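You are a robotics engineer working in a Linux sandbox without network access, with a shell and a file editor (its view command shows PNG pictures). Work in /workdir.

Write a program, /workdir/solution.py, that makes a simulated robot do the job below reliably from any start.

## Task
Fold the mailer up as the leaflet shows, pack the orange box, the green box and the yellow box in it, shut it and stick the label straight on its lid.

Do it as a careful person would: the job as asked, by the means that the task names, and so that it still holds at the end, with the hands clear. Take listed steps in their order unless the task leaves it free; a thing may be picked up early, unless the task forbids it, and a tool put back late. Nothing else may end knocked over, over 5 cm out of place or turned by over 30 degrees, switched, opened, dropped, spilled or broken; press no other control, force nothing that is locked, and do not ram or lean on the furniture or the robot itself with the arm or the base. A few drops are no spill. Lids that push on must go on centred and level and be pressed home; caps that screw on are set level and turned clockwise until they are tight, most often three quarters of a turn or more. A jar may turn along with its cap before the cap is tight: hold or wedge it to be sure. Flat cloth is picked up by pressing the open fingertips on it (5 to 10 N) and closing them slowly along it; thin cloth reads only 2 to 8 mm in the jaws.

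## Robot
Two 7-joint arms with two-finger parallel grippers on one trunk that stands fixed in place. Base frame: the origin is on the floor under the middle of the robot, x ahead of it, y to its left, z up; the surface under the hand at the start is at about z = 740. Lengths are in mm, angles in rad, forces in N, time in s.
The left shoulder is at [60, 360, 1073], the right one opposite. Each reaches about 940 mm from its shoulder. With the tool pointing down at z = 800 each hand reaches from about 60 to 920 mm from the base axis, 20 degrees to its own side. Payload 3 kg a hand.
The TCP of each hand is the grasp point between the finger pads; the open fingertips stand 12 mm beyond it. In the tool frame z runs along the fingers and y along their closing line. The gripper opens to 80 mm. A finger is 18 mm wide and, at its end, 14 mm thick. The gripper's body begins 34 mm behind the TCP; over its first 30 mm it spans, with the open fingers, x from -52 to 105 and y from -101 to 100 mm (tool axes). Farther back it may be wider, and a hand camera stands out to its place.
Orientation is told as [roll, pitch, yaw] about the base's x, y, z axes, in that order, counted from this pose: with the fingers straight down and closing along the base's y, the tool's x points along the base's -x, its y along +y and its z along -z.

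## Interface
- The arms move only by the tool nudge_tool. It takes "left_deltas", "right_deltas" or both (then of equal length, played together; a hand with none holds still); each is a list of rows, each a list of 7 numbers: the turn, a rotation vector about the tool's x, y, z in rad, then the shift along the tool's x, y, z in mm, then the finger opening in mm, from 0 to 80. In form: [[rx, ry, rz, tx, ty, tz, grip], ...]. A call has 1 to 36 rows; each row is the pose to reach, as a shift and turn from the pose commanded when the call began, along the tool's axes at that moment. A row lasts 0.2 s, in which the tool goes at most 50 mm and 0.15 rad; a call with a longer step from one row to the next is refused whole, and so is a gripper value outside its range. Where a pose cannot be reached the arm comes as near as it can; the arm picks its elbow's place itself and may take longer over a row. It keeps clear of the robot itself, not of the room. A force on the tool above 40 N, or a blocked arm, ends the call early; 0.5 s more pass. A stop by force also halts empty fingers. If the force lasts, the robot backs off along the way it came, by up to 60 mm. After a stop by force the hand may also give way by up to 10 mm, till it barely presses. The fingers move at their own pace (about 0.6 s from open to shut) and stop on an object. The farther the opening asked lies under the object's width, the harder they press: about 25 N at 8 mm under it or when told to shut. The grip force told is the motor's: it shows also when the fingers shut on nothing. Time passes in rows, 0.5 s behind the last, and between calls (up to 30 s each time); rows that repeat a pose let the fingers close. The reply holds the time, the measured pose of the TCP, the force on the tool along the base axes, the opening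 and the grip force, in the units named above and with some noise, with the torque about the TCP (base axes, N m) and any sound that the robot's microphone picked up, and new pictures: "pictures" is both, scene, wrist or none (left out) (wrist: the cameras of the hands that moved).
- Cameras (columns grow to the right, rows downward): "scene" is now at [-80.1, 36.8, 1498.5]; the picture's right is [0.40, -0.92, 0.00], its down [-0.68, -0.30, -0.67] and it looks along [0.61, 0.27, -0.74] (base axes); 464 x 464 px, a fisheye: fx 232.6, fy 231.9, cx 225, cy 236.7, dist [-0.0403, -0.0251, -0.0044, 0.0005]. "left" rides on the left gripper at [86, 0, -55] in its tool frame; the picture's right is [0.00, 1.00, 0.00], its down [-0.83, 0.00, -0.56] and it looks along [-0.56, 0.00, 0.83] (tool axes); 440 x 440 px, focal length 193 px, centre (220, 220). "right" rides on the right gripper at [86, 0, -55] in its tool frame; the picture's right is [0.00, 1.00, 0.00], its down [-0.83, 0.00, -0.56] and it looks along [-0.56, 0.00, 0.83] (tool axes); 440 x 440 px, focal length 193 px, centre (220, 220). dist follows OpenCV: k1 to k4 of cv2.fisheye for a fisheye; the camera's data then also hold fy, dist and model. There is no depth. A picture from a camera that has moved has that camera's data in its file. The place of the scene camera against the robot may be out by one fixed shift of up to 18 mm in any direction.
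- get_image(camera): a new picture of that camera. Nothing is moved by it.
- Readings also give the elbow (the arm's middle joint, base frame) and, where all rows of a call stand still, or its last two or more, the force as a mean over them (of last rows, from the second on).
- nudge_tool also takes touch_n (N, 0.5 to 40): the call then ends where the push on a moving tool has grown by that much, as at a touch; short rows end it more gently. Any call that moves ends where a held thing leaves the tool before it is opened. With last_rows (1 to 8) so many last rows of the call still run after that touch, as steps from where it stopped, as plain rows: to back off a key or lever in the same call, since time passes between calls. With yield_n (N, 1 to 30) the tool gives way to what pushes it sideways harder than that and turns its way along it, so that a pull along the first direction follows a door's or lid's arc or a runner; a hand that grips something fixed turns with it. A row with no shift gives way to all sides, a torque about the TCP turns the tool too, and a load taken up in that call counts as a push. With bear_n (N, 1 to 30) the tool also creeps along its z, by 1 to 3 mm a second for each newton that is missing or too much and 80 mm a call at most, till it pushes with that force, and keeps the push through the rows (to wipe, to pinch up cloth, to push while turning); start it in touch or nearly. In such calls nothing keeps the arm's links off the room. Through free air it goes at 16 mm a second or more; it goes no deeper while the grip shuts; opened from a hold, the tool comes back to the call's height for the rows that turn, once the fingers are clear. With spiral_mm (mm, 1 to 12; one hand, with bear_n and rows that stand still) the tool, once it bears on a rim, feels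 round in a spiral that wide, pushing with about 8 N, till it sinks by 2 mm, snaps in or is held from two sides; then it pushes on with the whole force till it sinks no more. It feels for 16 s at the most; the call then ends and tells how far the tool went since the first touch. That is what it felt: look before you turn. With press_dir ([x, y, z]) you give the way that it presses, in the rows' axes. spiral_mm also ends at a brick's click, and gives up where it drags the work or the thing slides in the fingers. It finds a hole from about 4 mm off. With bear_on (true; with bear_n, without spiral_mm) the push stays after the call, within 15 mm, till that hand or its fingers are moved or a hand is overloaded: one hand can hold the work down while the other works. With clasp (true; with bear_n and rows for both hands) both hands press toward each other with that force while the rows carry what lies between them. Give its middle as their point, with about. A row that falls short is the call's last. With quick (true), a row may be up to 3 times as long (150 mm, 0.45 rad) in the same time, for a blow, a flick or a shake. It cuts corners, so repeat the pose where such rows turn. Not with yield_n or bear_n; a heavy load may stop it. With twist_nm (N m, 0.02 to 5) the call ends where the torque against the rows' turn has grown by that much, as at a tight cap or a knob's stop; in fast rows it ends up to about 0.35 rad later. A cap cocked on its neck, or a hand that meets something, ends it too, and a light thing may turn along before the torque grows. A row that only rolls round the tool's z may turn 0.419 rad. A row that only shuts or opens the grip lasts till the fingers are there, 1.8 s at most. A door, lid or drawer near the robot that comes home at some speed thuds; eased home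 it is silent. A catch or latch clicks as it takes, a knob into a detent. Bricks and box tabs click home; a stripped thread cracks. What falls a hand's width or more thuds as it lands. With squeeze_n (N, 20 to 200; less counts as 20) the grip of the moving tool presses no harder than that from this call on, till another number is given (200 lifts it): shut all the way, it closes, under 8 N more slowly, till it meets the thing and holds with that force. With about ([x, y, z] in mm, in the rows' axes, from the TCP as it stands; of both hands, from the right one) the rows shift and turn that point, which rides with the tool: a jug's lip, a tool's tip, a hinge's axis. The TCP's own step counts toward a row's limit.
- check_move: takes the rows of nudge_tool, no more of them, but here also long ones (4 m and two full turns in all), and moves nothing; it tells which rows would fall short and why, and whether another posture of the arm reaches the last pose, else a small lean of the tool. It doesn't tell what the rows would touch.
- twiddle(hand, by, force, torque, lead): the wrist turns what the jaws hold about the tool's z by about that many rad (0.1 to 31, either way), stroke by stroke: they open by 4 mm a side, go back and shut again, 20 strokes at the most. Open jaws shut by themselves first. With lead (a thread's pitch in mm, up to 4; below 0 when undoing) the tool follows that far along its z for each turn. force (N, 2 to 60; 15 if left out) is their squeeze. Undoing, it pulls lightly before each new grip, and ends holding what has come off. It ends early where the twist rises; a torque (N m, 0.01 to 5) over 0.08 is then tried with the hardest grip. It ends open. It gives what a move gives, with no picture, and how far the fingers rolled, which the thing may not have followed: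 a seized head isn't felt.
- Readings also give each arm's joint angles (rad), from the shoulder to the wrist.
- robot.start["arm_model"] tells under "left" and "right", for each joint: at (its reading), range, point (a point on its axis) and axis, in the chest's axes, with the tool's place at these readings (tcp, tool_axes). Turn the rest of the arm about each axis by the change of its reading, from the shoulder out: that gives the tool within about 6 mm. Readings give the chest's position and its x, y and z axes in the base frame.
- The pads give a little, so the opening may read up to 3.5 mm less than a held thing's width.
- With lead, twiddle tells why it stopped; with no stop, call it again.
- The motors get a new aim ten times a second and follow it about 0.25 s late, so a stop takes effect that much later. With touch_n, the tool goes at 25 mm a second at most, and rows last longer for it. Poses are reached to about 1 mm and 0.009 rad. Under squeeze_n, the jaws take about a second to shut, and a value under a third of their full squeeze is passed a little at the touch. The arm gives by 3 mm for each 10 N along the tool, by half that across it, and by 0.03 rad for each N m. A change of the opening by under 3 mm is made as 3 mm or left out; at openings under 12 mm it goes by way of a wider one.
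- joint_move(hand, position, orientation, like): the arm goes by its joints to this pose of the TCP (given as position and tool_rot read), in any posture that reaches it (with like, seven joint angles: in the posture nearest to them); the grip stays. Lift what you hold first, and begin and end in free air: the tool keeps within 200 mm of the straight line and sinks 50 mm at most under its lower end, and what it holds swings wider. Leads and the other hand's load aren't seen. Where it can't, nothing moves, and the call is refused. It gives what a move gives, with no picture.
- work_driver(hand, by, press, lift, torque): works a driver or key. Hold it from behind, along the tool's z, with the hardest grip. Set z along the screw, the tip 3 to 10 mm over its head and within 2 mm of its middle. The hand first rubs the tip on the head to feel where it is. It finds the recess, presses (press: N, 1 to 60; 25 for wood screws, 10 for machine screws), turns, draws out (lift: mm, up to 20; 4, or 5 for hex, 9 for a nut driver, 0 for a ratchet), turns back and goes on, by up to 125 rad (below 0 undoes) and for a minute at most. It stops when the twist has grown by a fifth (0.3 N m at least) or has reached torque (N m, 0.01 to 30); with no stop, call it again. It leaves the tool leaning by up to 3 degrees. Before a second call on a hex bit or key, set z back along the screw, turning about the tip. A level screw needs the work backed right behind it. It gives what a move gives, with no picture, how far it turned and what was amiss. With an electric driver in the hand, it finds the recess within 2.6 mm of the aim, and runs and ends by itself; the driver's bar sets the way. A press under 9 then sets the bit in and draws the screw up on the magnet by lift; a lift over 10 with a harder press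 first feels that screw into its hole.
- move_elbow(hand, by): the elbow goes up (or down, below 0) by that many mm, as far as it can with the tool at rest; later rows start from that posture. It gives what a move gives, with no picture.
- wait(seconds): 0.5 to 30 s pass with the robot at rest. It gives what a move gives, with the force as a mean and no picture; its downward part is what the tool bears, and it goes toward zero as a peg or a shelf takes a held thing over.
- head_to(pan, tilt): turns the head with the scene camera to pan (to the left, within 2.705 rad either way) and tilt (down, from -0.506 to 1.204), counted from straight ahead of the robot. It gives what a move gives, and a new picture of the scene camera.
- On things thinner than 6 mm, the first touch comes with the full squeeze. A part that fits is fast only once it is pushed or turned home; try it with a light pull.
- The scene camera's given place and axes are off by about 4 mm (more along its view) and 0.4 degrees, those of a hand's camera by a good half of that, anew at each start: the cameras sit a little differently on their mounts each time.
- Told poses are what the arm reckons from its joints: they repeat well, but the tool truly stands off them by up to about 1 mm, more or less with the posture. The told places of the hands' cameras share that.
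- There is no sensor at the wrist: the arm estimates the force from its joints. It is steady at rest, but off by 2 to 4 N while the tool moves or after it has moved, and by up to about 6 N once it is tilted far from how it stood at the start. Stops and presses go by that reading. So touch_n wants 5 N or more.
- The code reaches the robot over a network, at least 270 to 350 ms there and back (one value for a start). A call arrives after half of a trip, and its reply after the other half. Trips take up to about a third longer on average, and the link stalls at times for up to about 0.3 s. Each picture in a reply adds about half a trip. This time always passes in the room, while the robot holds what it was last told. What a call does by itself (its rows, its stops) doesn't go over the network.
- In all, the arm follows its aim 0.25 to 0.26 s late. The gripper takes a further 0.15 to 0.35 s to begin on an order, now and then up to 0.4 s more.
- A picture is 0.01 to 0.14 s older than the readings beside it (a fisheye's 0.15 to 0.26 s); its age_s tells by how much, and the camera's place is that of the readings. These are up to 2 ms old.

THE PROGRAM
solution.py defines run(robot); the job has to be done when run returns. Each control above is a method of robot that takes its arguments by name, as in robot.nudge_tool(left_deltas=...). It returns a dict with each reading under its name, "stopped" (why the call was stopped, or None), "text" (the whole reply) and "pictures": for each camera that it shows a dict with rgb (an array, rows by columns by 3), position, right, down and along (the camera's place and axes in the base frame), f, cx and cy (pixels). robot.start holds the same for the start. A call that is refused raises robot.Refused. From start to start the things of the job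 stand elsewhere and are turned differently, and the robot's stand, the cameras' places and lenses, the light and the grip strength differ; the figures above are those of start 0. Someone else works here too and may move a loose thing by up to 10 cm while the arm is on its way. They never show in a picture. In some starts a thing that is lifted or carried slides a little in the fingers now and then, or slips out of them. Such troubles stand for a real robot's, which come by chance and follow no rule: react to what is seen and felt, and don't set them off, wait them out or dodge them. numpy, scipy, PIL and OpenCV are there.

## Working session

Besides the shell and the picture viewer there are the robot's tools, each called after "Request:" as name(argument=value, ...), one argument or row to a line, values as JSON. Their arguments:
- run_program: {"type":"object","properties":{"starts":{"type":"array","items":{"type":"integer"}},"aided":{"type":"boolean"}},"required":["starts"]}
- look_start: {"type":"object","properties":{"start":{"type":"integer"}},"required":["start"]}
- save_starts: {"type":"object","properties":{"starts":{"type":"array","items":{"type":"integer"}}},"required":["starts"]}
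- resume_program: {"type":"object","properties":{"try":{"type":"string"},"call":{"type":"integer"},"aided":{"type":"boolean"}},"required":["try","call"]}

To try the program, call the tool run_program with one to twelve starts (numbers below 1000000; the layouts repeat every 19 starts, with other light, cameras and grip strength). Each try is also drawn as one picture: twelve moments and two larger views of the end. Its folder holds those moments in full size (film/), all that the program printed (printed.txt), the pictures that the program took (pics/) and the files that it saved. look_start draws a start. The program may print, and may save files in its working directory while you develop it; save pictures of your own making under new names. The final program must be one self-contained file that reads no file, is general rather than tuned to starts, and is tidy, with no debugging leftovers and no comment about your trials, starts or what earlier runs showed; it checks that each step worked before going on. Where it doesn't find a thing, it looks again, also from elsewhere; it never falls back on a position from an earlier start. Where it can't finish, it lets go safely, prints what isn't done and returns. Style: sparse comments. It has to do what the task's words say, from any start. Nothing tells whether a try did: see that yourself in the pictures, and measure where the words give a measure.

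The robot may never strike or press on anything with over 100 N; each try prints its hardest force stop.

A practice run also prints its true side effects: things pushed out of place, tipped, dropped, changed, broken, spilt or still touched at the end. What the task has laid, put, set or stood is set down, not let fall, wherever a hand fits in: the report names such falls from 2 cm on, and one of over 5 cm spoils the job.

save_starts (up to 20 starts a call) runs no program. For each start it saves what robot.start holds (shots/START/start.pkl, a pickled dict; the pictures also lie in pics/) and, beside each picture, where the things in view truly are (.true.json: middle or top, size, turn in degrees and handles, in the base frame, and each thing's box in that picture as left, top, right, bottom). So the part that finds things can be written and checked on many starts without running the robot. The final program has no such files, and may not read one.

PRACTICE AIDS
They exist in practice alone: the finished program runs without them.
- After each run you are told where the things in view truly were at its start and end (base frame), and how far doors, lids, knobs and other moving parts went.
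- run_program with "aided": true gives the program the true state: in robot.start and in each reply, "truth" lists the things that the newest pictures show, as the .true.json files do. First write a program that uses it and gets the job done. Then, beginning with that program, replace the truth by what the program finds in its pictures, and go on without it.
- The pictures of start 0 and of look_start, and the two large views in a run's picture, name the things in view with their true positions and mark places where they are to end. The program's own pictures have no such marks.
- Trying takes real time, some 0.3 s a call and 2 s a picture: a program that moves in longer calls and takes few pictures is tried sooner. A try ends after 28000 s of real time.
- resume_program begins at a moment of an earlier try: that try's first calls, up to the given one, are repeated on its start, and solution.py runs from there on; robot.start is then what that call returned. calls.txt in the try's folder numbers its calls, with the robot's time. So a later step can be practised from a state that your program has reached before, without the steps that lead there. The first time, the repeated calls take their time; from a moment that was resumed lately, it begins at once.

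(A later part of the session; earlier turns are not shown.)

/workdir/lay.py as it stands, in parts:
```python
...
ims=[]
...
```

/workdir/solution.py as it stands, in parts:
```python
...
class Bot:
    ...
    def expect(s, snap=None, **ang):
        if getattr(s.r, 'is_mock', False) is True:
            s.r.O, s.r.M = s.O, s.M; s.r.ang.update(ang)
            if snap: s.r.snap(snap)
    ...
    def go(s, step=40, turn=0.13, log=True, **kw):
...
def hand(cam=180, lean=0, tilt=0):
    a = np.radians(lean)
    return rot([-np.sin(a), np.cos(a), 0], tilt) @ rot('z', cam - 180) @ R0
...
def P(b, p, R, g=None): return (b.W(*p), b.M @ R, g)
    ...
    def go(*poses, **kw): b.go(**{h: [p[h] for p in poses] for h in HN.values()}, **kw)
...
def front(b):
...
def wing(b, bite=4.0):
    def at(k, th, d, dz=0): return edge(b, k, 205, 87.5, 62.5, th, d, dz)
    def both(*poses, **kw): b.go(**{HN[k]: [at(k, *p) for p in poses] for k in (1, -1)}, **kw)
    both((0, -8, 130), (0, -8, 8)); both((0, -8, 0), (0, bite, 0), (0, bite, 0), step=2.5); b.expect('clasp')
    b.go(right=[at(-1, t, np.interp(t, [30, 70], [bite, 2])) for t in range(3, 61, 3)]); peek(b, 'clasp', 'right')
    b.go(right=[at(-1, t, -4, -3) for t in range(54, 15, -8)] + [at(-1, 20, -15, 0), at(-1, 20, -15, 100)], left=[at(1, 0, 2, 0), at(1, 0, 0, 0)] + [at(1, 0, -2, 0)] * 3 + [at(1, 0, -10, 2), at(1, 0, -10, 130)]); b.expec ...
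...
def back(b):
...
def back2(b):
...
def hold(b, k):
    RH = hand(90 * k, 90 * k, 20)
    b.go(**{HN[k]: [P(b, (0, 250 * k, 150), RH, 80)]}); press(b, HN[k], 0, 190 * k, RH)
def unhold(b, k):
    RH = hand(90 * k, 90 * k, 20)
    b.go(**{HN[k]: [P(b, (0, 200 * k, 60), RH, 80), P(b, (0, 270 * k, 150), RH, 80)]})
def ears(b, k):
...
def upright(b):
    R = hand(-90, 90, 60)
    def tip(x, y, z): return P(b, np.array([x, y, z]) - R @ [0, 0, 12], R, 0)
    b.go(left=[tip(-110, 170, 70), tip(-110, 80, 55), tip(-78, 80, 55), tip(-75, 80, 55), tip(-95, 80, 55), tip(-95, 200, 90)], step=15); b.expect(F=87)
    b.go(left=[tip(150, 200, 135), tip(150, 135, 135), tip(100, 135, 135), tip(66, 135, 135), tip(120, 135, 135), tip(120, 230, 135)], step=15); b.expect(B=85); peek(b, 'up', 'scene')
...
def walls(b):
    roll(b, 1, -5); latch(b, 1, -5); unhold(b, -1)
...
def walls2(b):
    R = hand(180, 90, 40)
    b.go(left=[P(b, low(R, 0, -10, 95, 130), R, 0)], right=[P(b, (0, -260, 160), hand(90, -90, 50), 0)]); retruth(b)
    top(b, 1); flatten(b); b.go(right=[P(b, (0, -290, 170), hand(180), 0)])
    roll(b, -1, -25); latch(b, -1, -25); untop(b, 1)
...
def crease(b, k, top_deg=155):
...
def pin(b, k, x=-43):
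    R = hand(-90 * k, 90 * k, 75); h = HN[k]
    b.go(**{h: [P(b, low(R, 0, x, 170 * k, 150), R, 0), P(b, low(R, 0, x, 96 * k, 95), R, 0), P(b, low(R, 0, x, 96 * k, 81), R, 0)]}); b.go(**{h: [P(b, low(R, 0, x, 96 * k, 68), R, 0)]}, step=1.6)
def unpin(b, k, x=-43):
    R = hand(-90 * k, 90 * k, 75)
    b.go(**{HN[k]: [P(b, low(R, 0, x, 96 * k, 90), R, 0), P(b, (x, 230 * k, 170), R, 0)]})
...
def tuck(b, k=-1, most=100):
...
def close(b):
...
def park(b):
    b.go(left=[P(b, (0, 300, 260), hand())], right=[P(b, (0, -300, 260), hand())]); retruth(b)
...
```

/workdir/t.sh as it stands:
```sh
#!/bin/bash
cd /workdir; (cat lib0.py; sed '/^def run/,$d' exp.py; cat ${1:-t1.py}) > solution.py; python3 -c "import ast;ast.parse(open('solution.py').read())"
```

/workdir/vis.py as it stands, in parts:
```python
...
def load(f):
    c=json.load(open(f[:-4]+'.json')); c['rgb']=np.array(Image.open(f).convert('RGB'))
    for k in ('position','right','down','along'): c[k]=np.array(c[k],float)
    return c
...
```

View /workdir/v/m.png

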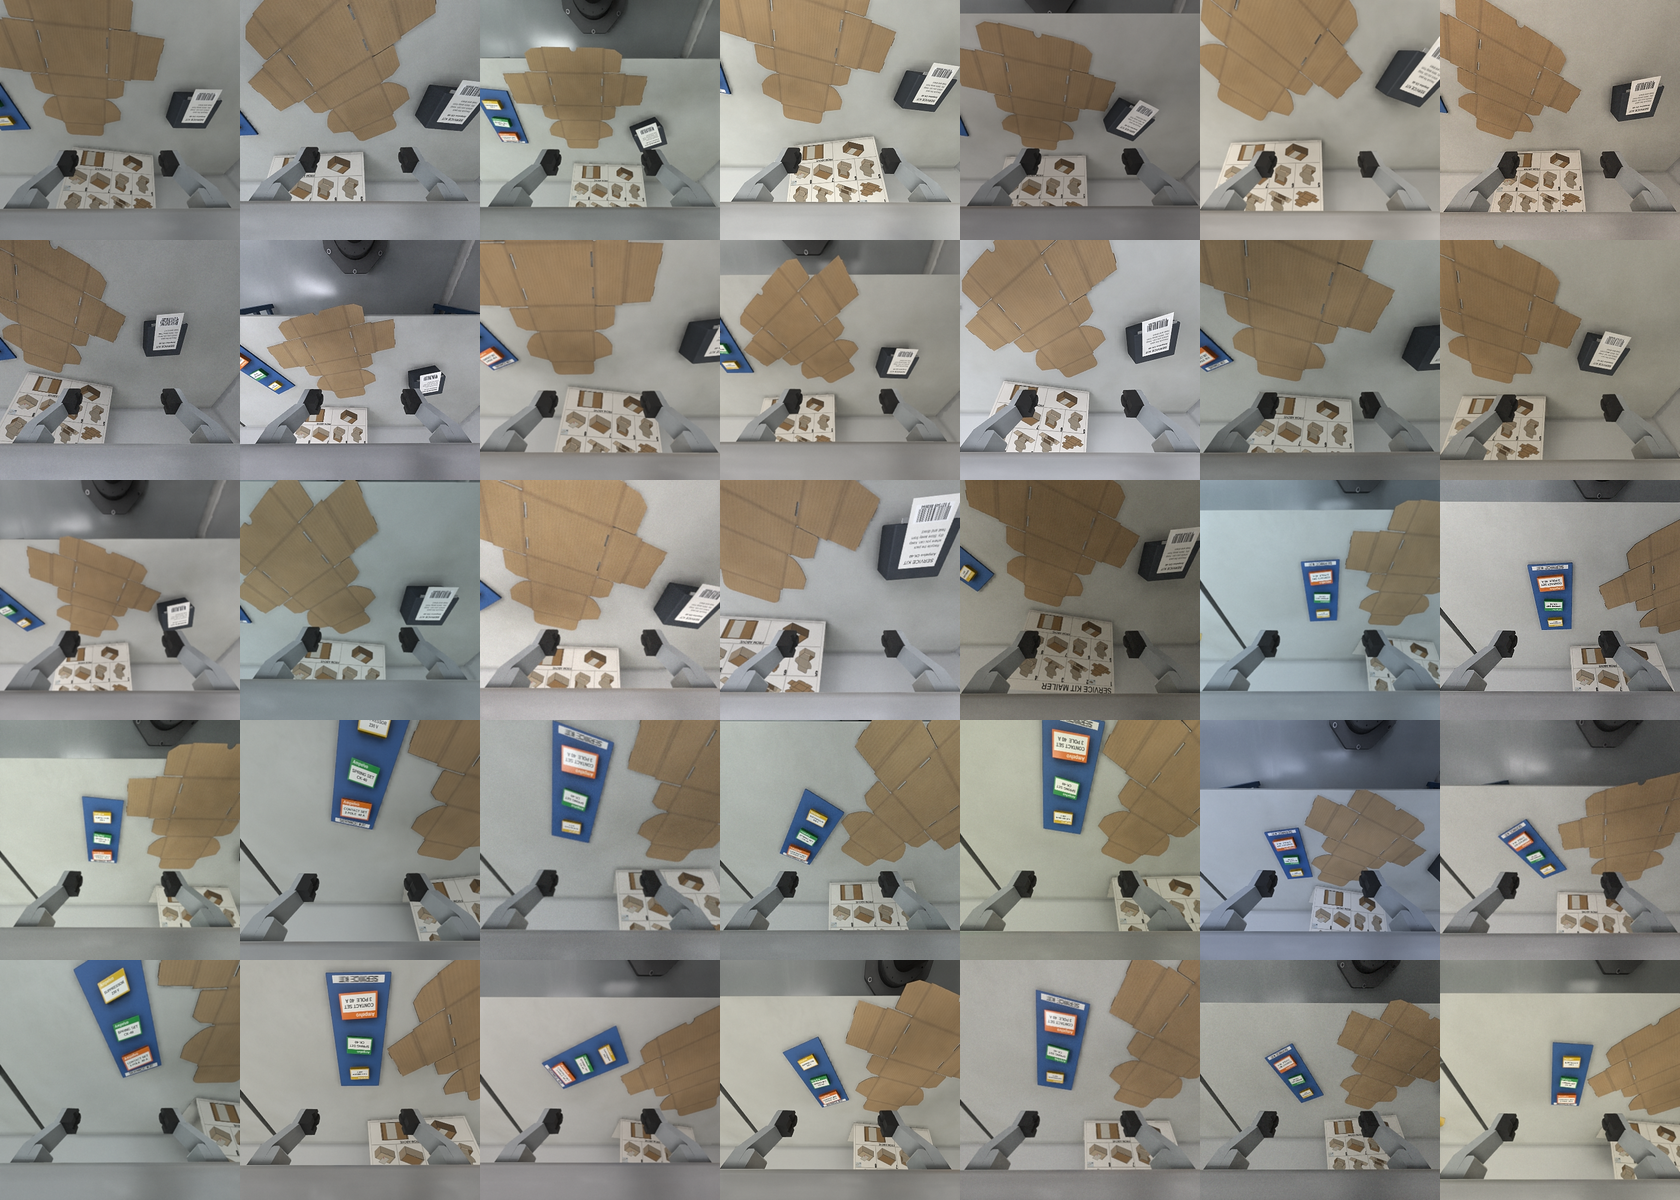

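View /workdir/v/m2.png

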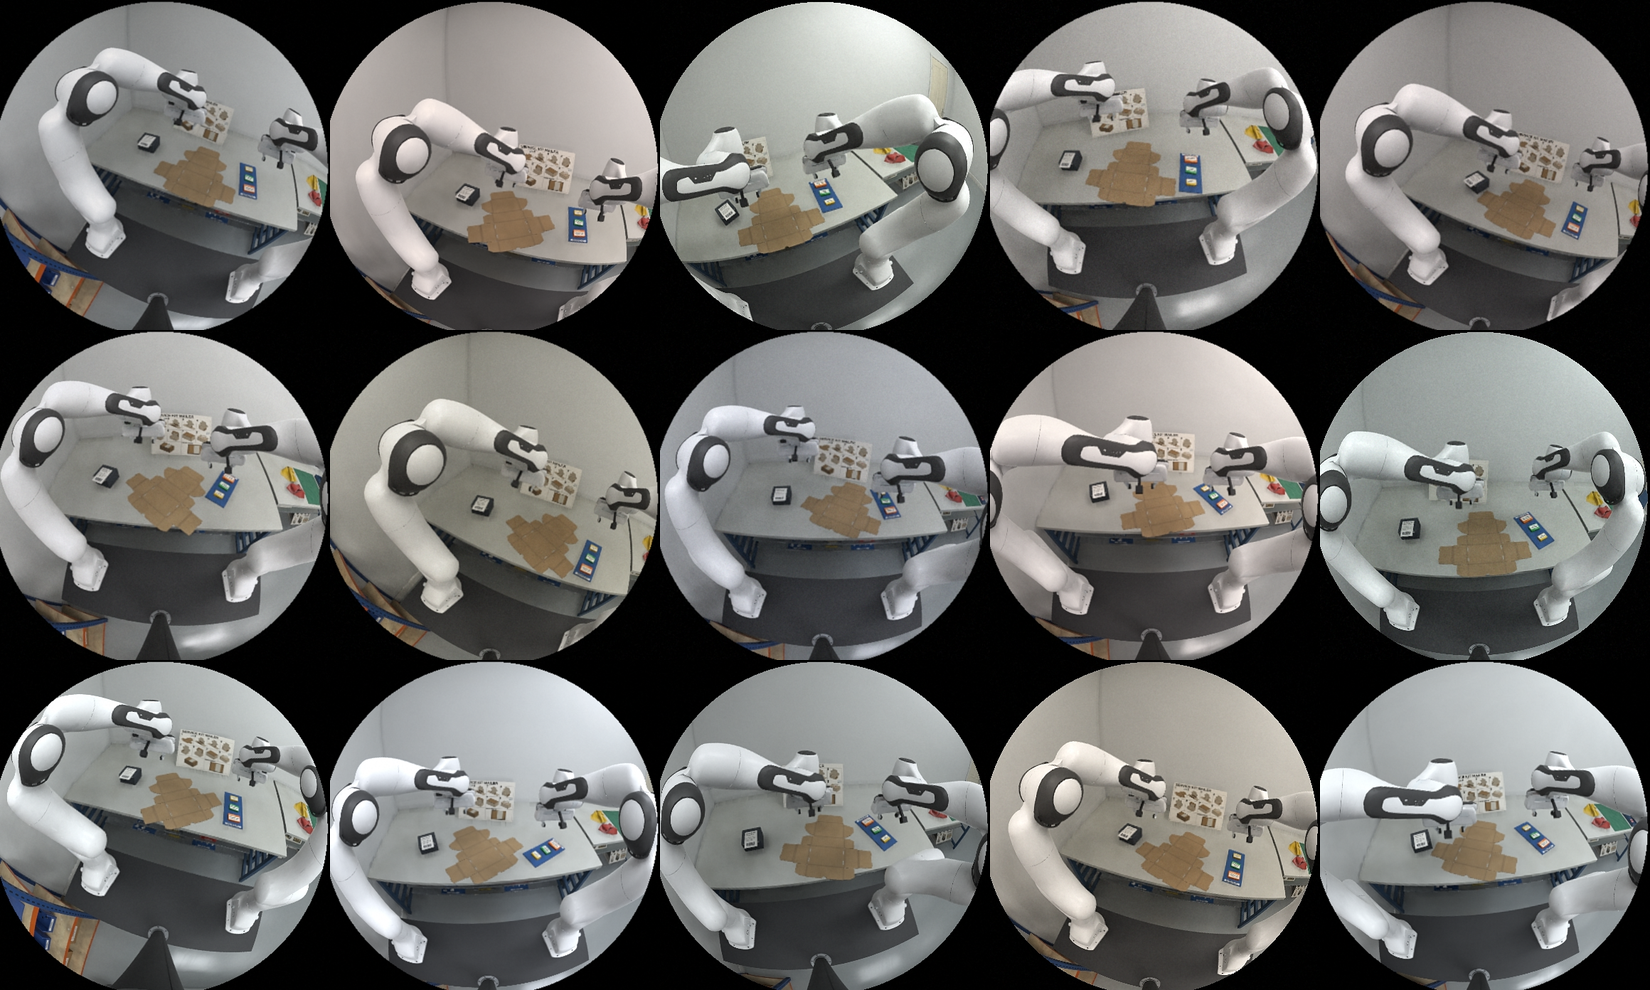

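```bash
cd /workdir && cat lay.py; cat > t1.py <<'E'
def run(robot):
    b = Bot(robot); b.O = np.array([500, 0, 740.]); b.expect()
    def tag(s): robot.tag = s
    park(b); tag('front'); front(b); park(b); tag('wing'); wing(b); park(b); tag('back'); back(b); tag('back2'); back2(b)
    tag('earsR'); ears(b, -1); unhold(b, 1)
    b.go(right=[P(b, (0, -270, 160), hand(90, -90, 30))], left=[P(b, (0, 290, 170), hand(-90, 90, 30))])
    tag('earsL'); hold(b, -1); ears(b, 1); tag('upright'); upright(b); tag('wallL'); walls(b); tag('wallR'); walls2(b); park(b)
    tag('tuck'); pin(b, 1); tuck(b); crease(b, -1); unpin(b, 1)
    tag('close'); pin(b, -1); crease(b, 1); b.go(left=[P(b, (0, 250, 300), hand(90), 60)]); close(b); unpin(b, -1); park(b)
E
./t.sh; cat > sweep.py <<'E'
import sys, importlib.util, pickle, warnings
warnings.simplefilter('ignore')
from mock import *
import mock
X0,Y0,RES=-400,-700,5
HM={}
def stamp(H,c,O):
    V=c.V-O
    if V[:,2].min()>130: return
    eq=ConvexHull(V).equations; lo=np.floor((V[:,:2].min(0)-[X0,Y0])/RES).astype(int); hi=np.ceil((V[:,:2].max(0)-[X0,Y0])/RES).astype(int)+1
    x,y=np.meshgrid(X0+RES*np.arange(lo[0],hi[0]),Y0+RES*np.arange(lo[1],hi[1]),indexing='ij')
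    d=-(eq[:,0,None,None]*x+eq[:,1,None,None]*y+eq[:,3,None,None])+1.5; nz=eq[:,2]; nz=np.where(np.abs(nz)<1e-6,1e-6,nz)
    z=d/nz[:,None,None]; zl=z[nz<0].max(0); zh=z[nz>0].min(0)
    sl=H[lo[0]:hi[0],lo[1]:hi[1]]; np.minimum(sl,np.where(zl<=zh,zl,999),out=sl)
class M2(Mock):
    def parts(s):
        A,Mp=super().parts(); H=HM.setdefault(s.tag,np.full((200,280),999.))
        for c in A['left']+A['right']+Mp: stamp(H,c,s.O)
        return {'left':[],'right':[]},[]
if __name__=='__main__':
    sp=importlib.util.spec_from_file_location('sol','solution.py'); m=importlib.util.module_from_spec(sp); sp.loader.exec_module(m); m.L=lambda *a:None
    r=M2(0); m.run(r); pickle.dump(HM,open('v/hm.pkl','wb'))
E
python3 sweep.py | head -20; python3 - <<'E'
import pickle,numpy as np,cv2
HM=pickle.load(open('/workdir/v/hm.pkl','rb')); ims=[]
HM['all']=np.min([v for v in HM.values()],0)
for k,H in HM.items():
    if not k: continue
    im=np.full((*H.shape,3),255,np.uint8); im[H<85]=(200,200,120); im[H<32]=(60,160,255); im[H<13]=(40,40,200)
    im=np.ascontiguousarray(im[::-1,::-1][40:160,40:240]); im=cv2.resize(im,None,fx=2,fy=2,interpolation=0)
    for i in range(0,400,40): cv2.line(im,(i,0),(i,240),(0,0,0) if i==200 else (180,180,180))
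    for i in range(0,240,40): cv2.line(im,(0,i),(400,i),(0,0,0) if i==160 else (180,180,180))
    cv2.putText(im,k,(5,15),0,0.5,(0,0,0)); ims.append(im)
while len(ims)%3: ims.append(ims[0]*0)
cv2.imwrite('/workdir/v/m.png',np.vstack([np.hstack(ims[i:i+3]) for i in range(0,len(ims),3)]))
E
```

```text
from vis import *
ims=[]
for s in range(19):
    S=pickle.load(open(f'shots/{s}/start.pkl','rb'))
    im=ortho(S['pictures']['scene'],[0,0,740],[0,-1,0],[-1,0,0],(-650,650),(-1100,-150),0.29)
    T={t['name']:t for c in ('scene','left','right') for t in json.load(open(f'shots/{s}/pics/000_{c}.true.json'))['things']}
    e=[]
    for c in ('scene','left','right'):
        o=ortho(S['pictures'][c],[0,0,740],[1,0,0],[0,1,0],(150,520),(-600,600),1).astype(float)
        g=o.min(2); ok=(g[:,3:]>0)&(g[:,:-3]>0); d=np.where(ok,g[:,3:]-g[:,:-3],0); sc=(d>25).sum(0); e.append((150+1+sc.argmax(),int(sc.max())))
    print(s,T['mailer']['centre'][:2],T['mailer']['yaw']+90,e)
    for x in range(200,1100,100): cv2.putText(im,str(x),(0,int((1100-x)*0.29)+3),0,0.3,(255,0,0),1)
    cv2.putText(im,str(s),(180,15),0,0.6,(255,0,0),2)
    ims.append(im)
ims.append(ims[0]*0)
Image.fromarray(np.vstack([np.hstack(ims[i:i+5]) for i in range(0,20,5)])).save('v/a.png')
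2 front IK left err0 margin0.14 j7
3 front IK left err55 margin0.00 j7
4 front IK left err0 margin0.02 j7
5 front IK left err0 margin0.11 j7
```

View /workdir/v/m.png

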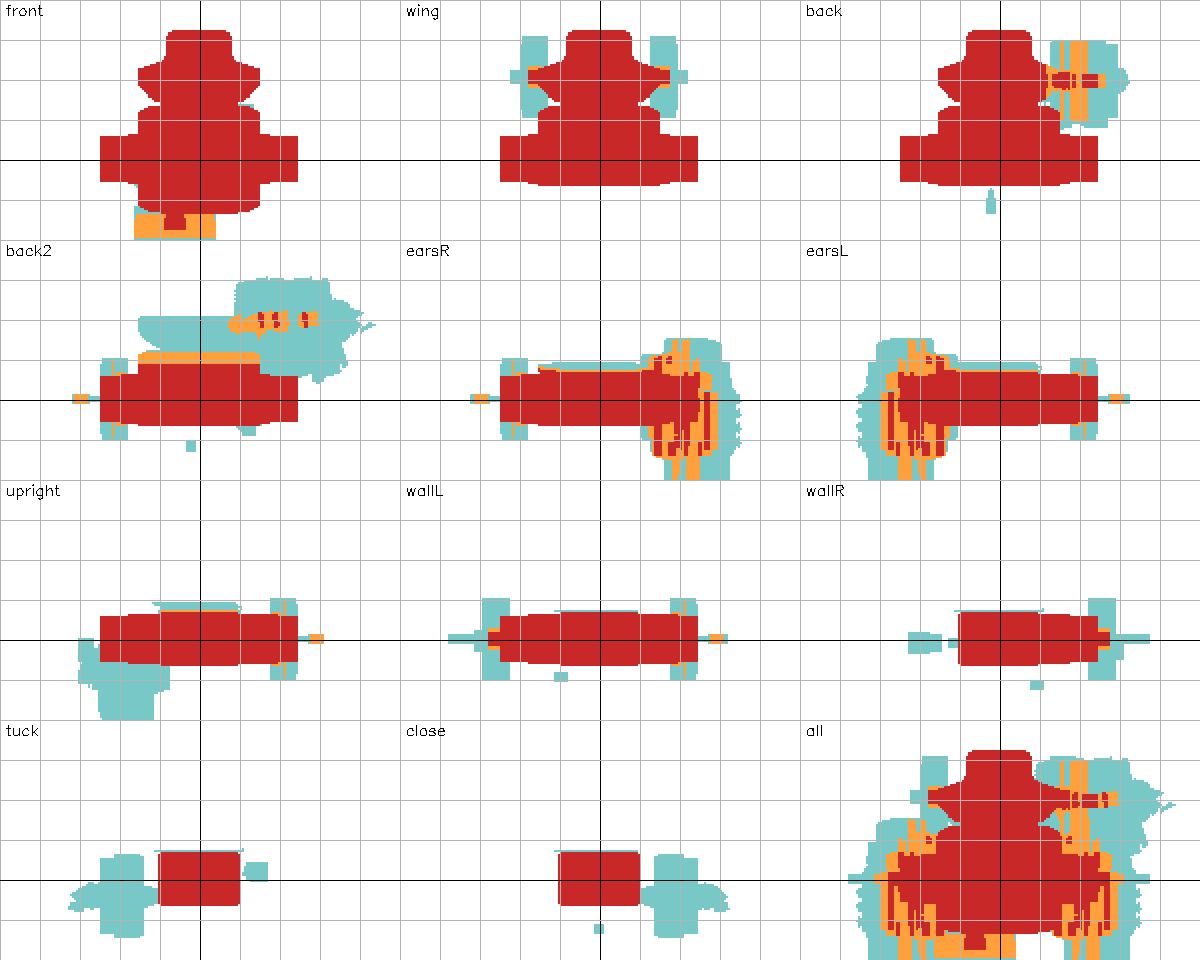

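```bash
cd /workdir && cat > feas.py <<'E'
import pickle,json,numpy as np,cv2,sys
from scipy.ndimage import distance_transform_edt as edt
EDGE=[399,348,329,301,348,290,332,397,399,254,400,401,253,380,350,401,334,303,317]
HM=pickle.load(open('/workdir/v/hm.pkl','rb')); X0,Y0,RES=-400,-700,5
def things(s):
    T={t['name']:t for c in ('scene','left','right') for t in json.load(open(f'shots/{s}/pics/000_{c}.true.json'))['things']}
    return T
def rect(c,yaw,a,b):
    u=np.array([np.cos(np.radians(yaw)),np.sin(np.radians(yaw))]); v=np.array([-u[1],u[0]])
    return np.array([np.array(c[:2])+i*u+j*v for i in np.linspace(-a/2,a/2,int(a/6)+2) for j in np.linspace(-b/2,b/2,int(b/6)+2)])
def obstacles(s):
    T=things(s); O=[]
    l=T['label']; a=l['yaw']+90; f=np.array(l['centre'][:2])+26*np.array([np.cos(np.radians(a)),np.sin(np.radians(a))])
    O.append(('feeder',np.vstack([rect(f,a,120,120),rect(l['centre'],a,114,76)]),75))
    B=[T[n] for n in ('orange box','green box','yellow box') if n in T]
    O.append(('boxes',np.vstack([rect(t['centre'],t['yaw'],*t['size'][:2]) for t in B]),24))
    if 'service kit board' in T: t=T['service kit board']; O.append(('board',rect(t['centre'],t['yaw'],*t['size'][:2]),8))
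    else:
        d=np.array(B[0]['centre'])-B[-1]['centre']; O.append(('board',rect(T['green box']['centre'],np.degrees(np.arctan2(d[1],d[0])),280,130),8))
    return O
if __name__=='__main__':
  print(things(0)['service kit board']['size'])
  D={}
  for k,H in HM.items():
    for h in (75,24,8):
        m=H<h+3; D[k,h]=(edt(~m)-edt(m))*RES if m.any() else H*0+999
  for s in range(19):
    O=obstacles(s); x=EDGE[s]+100; best=[]
    for y in range(-150,200,5):
        c={}
        for n,Pt,h in O:
            i=np.clip(np.round((Pt-[x+X0,y+Y0])/RES).astype(int),0,[199,279]); c[n]=min((D[k,h][i[:,0],i[:,1]].min(),k) for k in HM)
        best.append((min(v[0] for v in c.values()),y,c))
    m,y,c=max(best,key=lambda t:t[0]); ok=[y for m,y,c in best if m>=10]
    print(s,'x',x,'y0',things(s)['mailer']['centre'][1],'best',y,round(m),{k:(round(v[0]),v[1]) for k,v in c.items()},(ok[0],ok[-1]) if ok else None)
E
python3 feas.py
```

```text
[130.0, 280.0, 8.0]
0 x 499 y0 65.0 best 80 10 {'feeder': (10, 'earsL'), 'boxes': (20, 'back2'), 'board': (10, 'back2')} (80, 80)
1 x 448 y0 99.0 best 60 18 {'feeder': (18, 'earsL'), 'boxes': (30, 'back2'), 'board': (20, 'back2')} (50, 75)
2 x 429 y0 -37.0 best -60 -10 {'feeder': (-10, 'earsL'), 'boxes': (-5, 'back2'), 'board': (-10, '')} None
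3 x 401 y0 44.0 best 60 5 {'feeder': (5, 'earsL'), 'boxes': (20, 'earsL'), 'board': (5, 'earsR')} None
4 x 448 y0 72.0 best 30 5 {'feeder': (7, 'earsL'), 'boxes': (15, 'earsR'), 'board': (5, '')} None
5 x 390 y0 56.0 best 50 14 {'feeder': (15, 'earsL'), 'boxes': (40, 'back2'), 'board': (14, 'back2')} (45, 55)
6 x 432 y0 58.0 best 105 15 {'feeder': (15, 'earsL'), 'boxes': (20, 'earsL'), 'board': (18, 'wallR')} (95, 110)
7 x 497 y0 -93.0 best -80 -5 {'feeder': (5, 'earsL'), 'boxes': (-5, 'back2'), 'board': (-5, 'back2')} None
8 x 499 y0 -83.0 best -65 -5 {'feeder': (21, 'earsL'), 'boxes': (-5, 'back2'), 'board': (-5, 'back2')} None
9 x 354 y0 -63.0 best 0 18 {'feeder': (20, 'earsL'), 'boxes': (21, 'back2'), 'board': (18, 'back2')} (-10, 10)
10 x 500 y0 70.0 best 105 10 {'feeder': (15, 'earsL'), 'boxes': (16, 'earsL'), 'board': (10, 'back2')} (105, 110)
11 x 501 y0 -43.0 best -30 -10 {'feeder': (-10, 'earsL'), 'boxes': (7, 'earsL'), 'board': (-10, 'wallR')} None
12 x 353 y0 -130.0 best -95 15 {'feeder': (15, 'earsL'), 'boxes': (16, 'back2'), 'board': (15, 'back2')} (-100, -90)
13 x 480 y0 58.0 best 35 5 {'feeder': (5, 'earsL'), 'boxes': (25, 'earsL'), 'board': (5, 'wallR')} None
14 x 450 y0 -35.0 best -120 -5 {'feeder': (29, 'earsL'), 'boxes': (5, 'back2'), 'board': (-5, 'back')} None
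15 x 501 y0 -66.0 best -30 11 {'feeder': (15, 'earsL'), 'boxes': (25, 'back2'), 'board': (11, 'wallR')} (-35, -25)
16 x 434 y0 105.0 best 100 -5 {'feeder': (-5, 'earsL'), 'boxes': (5, 'back2'), 'board': (-5, 'back')} None
17 x 403 y0 102.0 best 60 10 {'feeder': (10, 'earsL'), 'boxes': (39, 'earsL'), 'board': (10, 'wallR')} (60, 60)
18 x 417 y0 -22.0 best -60 -10 {'feeder': (-10, 'earsL'), 'boxes': (-10, 'back2'), 'board': (-10, 'back')} None
```

```bash
cd /workdir && cat > feas2.py <<'E'
from feas import *
D={}
for k,H in HM.items():
    for h in (75,24,8):
        m=H<h+3; D[k,h]=(edt(~m)-edt(m))*RES if m.any() else H*0+999
K=[k for k in HM if k]
print('   ',*[f'{k[:5]:>5}' for k in K],'|',*[f'{k[:5]:>5}' for k in K])
for s in range(19):
    O=obstacles(s); x=EDGE[s]+100; up={};lo={}
    Y=np.arange(-300,330,5)
    for k in K:
        def cl(names):
            return np.array([min(D[k,h][tuple(np.clip(np.round((Pt-[x+X0,y+Y0])/RES).astype(int),0,[199,279]).T)].min() for n,Pt,h in O if n in names) for y in Y])
        a=cl(['feeder'])<8; b=cl(['boxes','board'])<8
        up[k]=Y[a][0]-5 if a.any() else 330; lo[k]=Y[b][-1]+5 if b.any() else -300
    ref=lo['front']
    print(f'{s:2} {ref:4}',*[f'{lo[k]-ref:5}' for k in K],'|',*[f'{up[k]-ref:5}' for k in K])
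E
python3 feas2.py
```

```text
    front  wing  back back2 earsR earsL uprig wallL wallR  tuck close | front  wing  back back2 earsR earsL uprig wallL wallR  tuck close
 0   45     0     0     5    35     0     0     0     0     0  -145  -145 |   180   110   180   110   110    35   285    60   285   285   285
 1   20     0     0     0    30     0     0     0     0     0  -145  -145 |   195   125   195   115   115    55   275    65   310   310   310
 2  -45     0     0     0    15     0     0     0     0     0  -145  -145 |    65    -5    65    65   375   -60   375   375   375   375   375
 3   40     0     0     0     0    25    10    10    10    20  -145  -145 |   150    80   150    75    75    15   235    25   290   290   290
 4   35     0     0     0     0     0     0     0     0     5  -145  -145 |   105    35   105    65    65   -10   295    15   295   295   295
 5  -15     0     0    30    60    15     0     0     0     0  -135  -135 |   185   115   185   160   160    70   345   110   345   345   345
 6   70     0     0     0     0    25    25    25    25    25  -145  -145 |   190   125   190   110   110    40   260    60   260   260   260
 7 -105     0     0    20    45     5     0     0     0     0  -145  -145 |   170   100   170   150   150    20   435   100   435   435   435
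 8 -140     0    20    80   110     0   -10   -10   -10     0  -150  -150 |   245   180   245   155   155    90   335   105   470   470   470
 9  -95     0     0    60    85    10     0     0     0    15  -140  -140 |   250   190   250   180   180   105   340   130   425   425   425
10   75     0     0     0    30    25     0     0     0    30  -145  -145 |   175   105   175   115   115    35   255    65   255   255   255
11  -20     0     0     0     0     5     0     0     0    10  -140  -140 |   130    65   130    50    50   -30   225     0   350   350   350
12 -185     0     0    60    85    10     0     0     0    15  -115  -115 |   245   175   245   170   170    95   515   120   515   515   515
13   10     0     0     0     0    25     0     0     0    30  -145  -145 |   145    75   145   150   320    20   320   320   320   320   320
14 -175     0     5    70    95     5     0     0     0     5  -125  -125 |   230   165   230   145   145    75   330    95   505   505   505
15  -50     0     0     0    15     0     0     0     0     0  -145  -145 |   170   100   170   100   100    25   380    50   380   380   380
16   45     0     0    65    95    10    10    10    10    15  -140  -140 |   175   105   175   180   285    45   285   285   285   285   285
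17   30     0     0     0     5    25     0     0     0    30  -145  -145 |   180   110   180   105   105    30   300    55   300   300   300
18 -135     0    25    90   115     0   -10   -10   -10    -5  -150  -150 |   150   150   150   135   135    60   150    85   295   185   295
```

```bash
cd /workdir
p=runs/052_start0/pics; python3 - <<'E'
import cv2,numpy as np
p='/workdir/runs/052_start0/pics/'
ims=[cv2.imread(p+f'{n}_right.png') for n in (172,173,174,179,183,188,192,197)]
o=np.vstack([np.hstack(ims[:4]),np.hstack(ims[4:])]); cv2.imwrite('/workdir/v/m.png',o)
E
```

```text
(no output)
```

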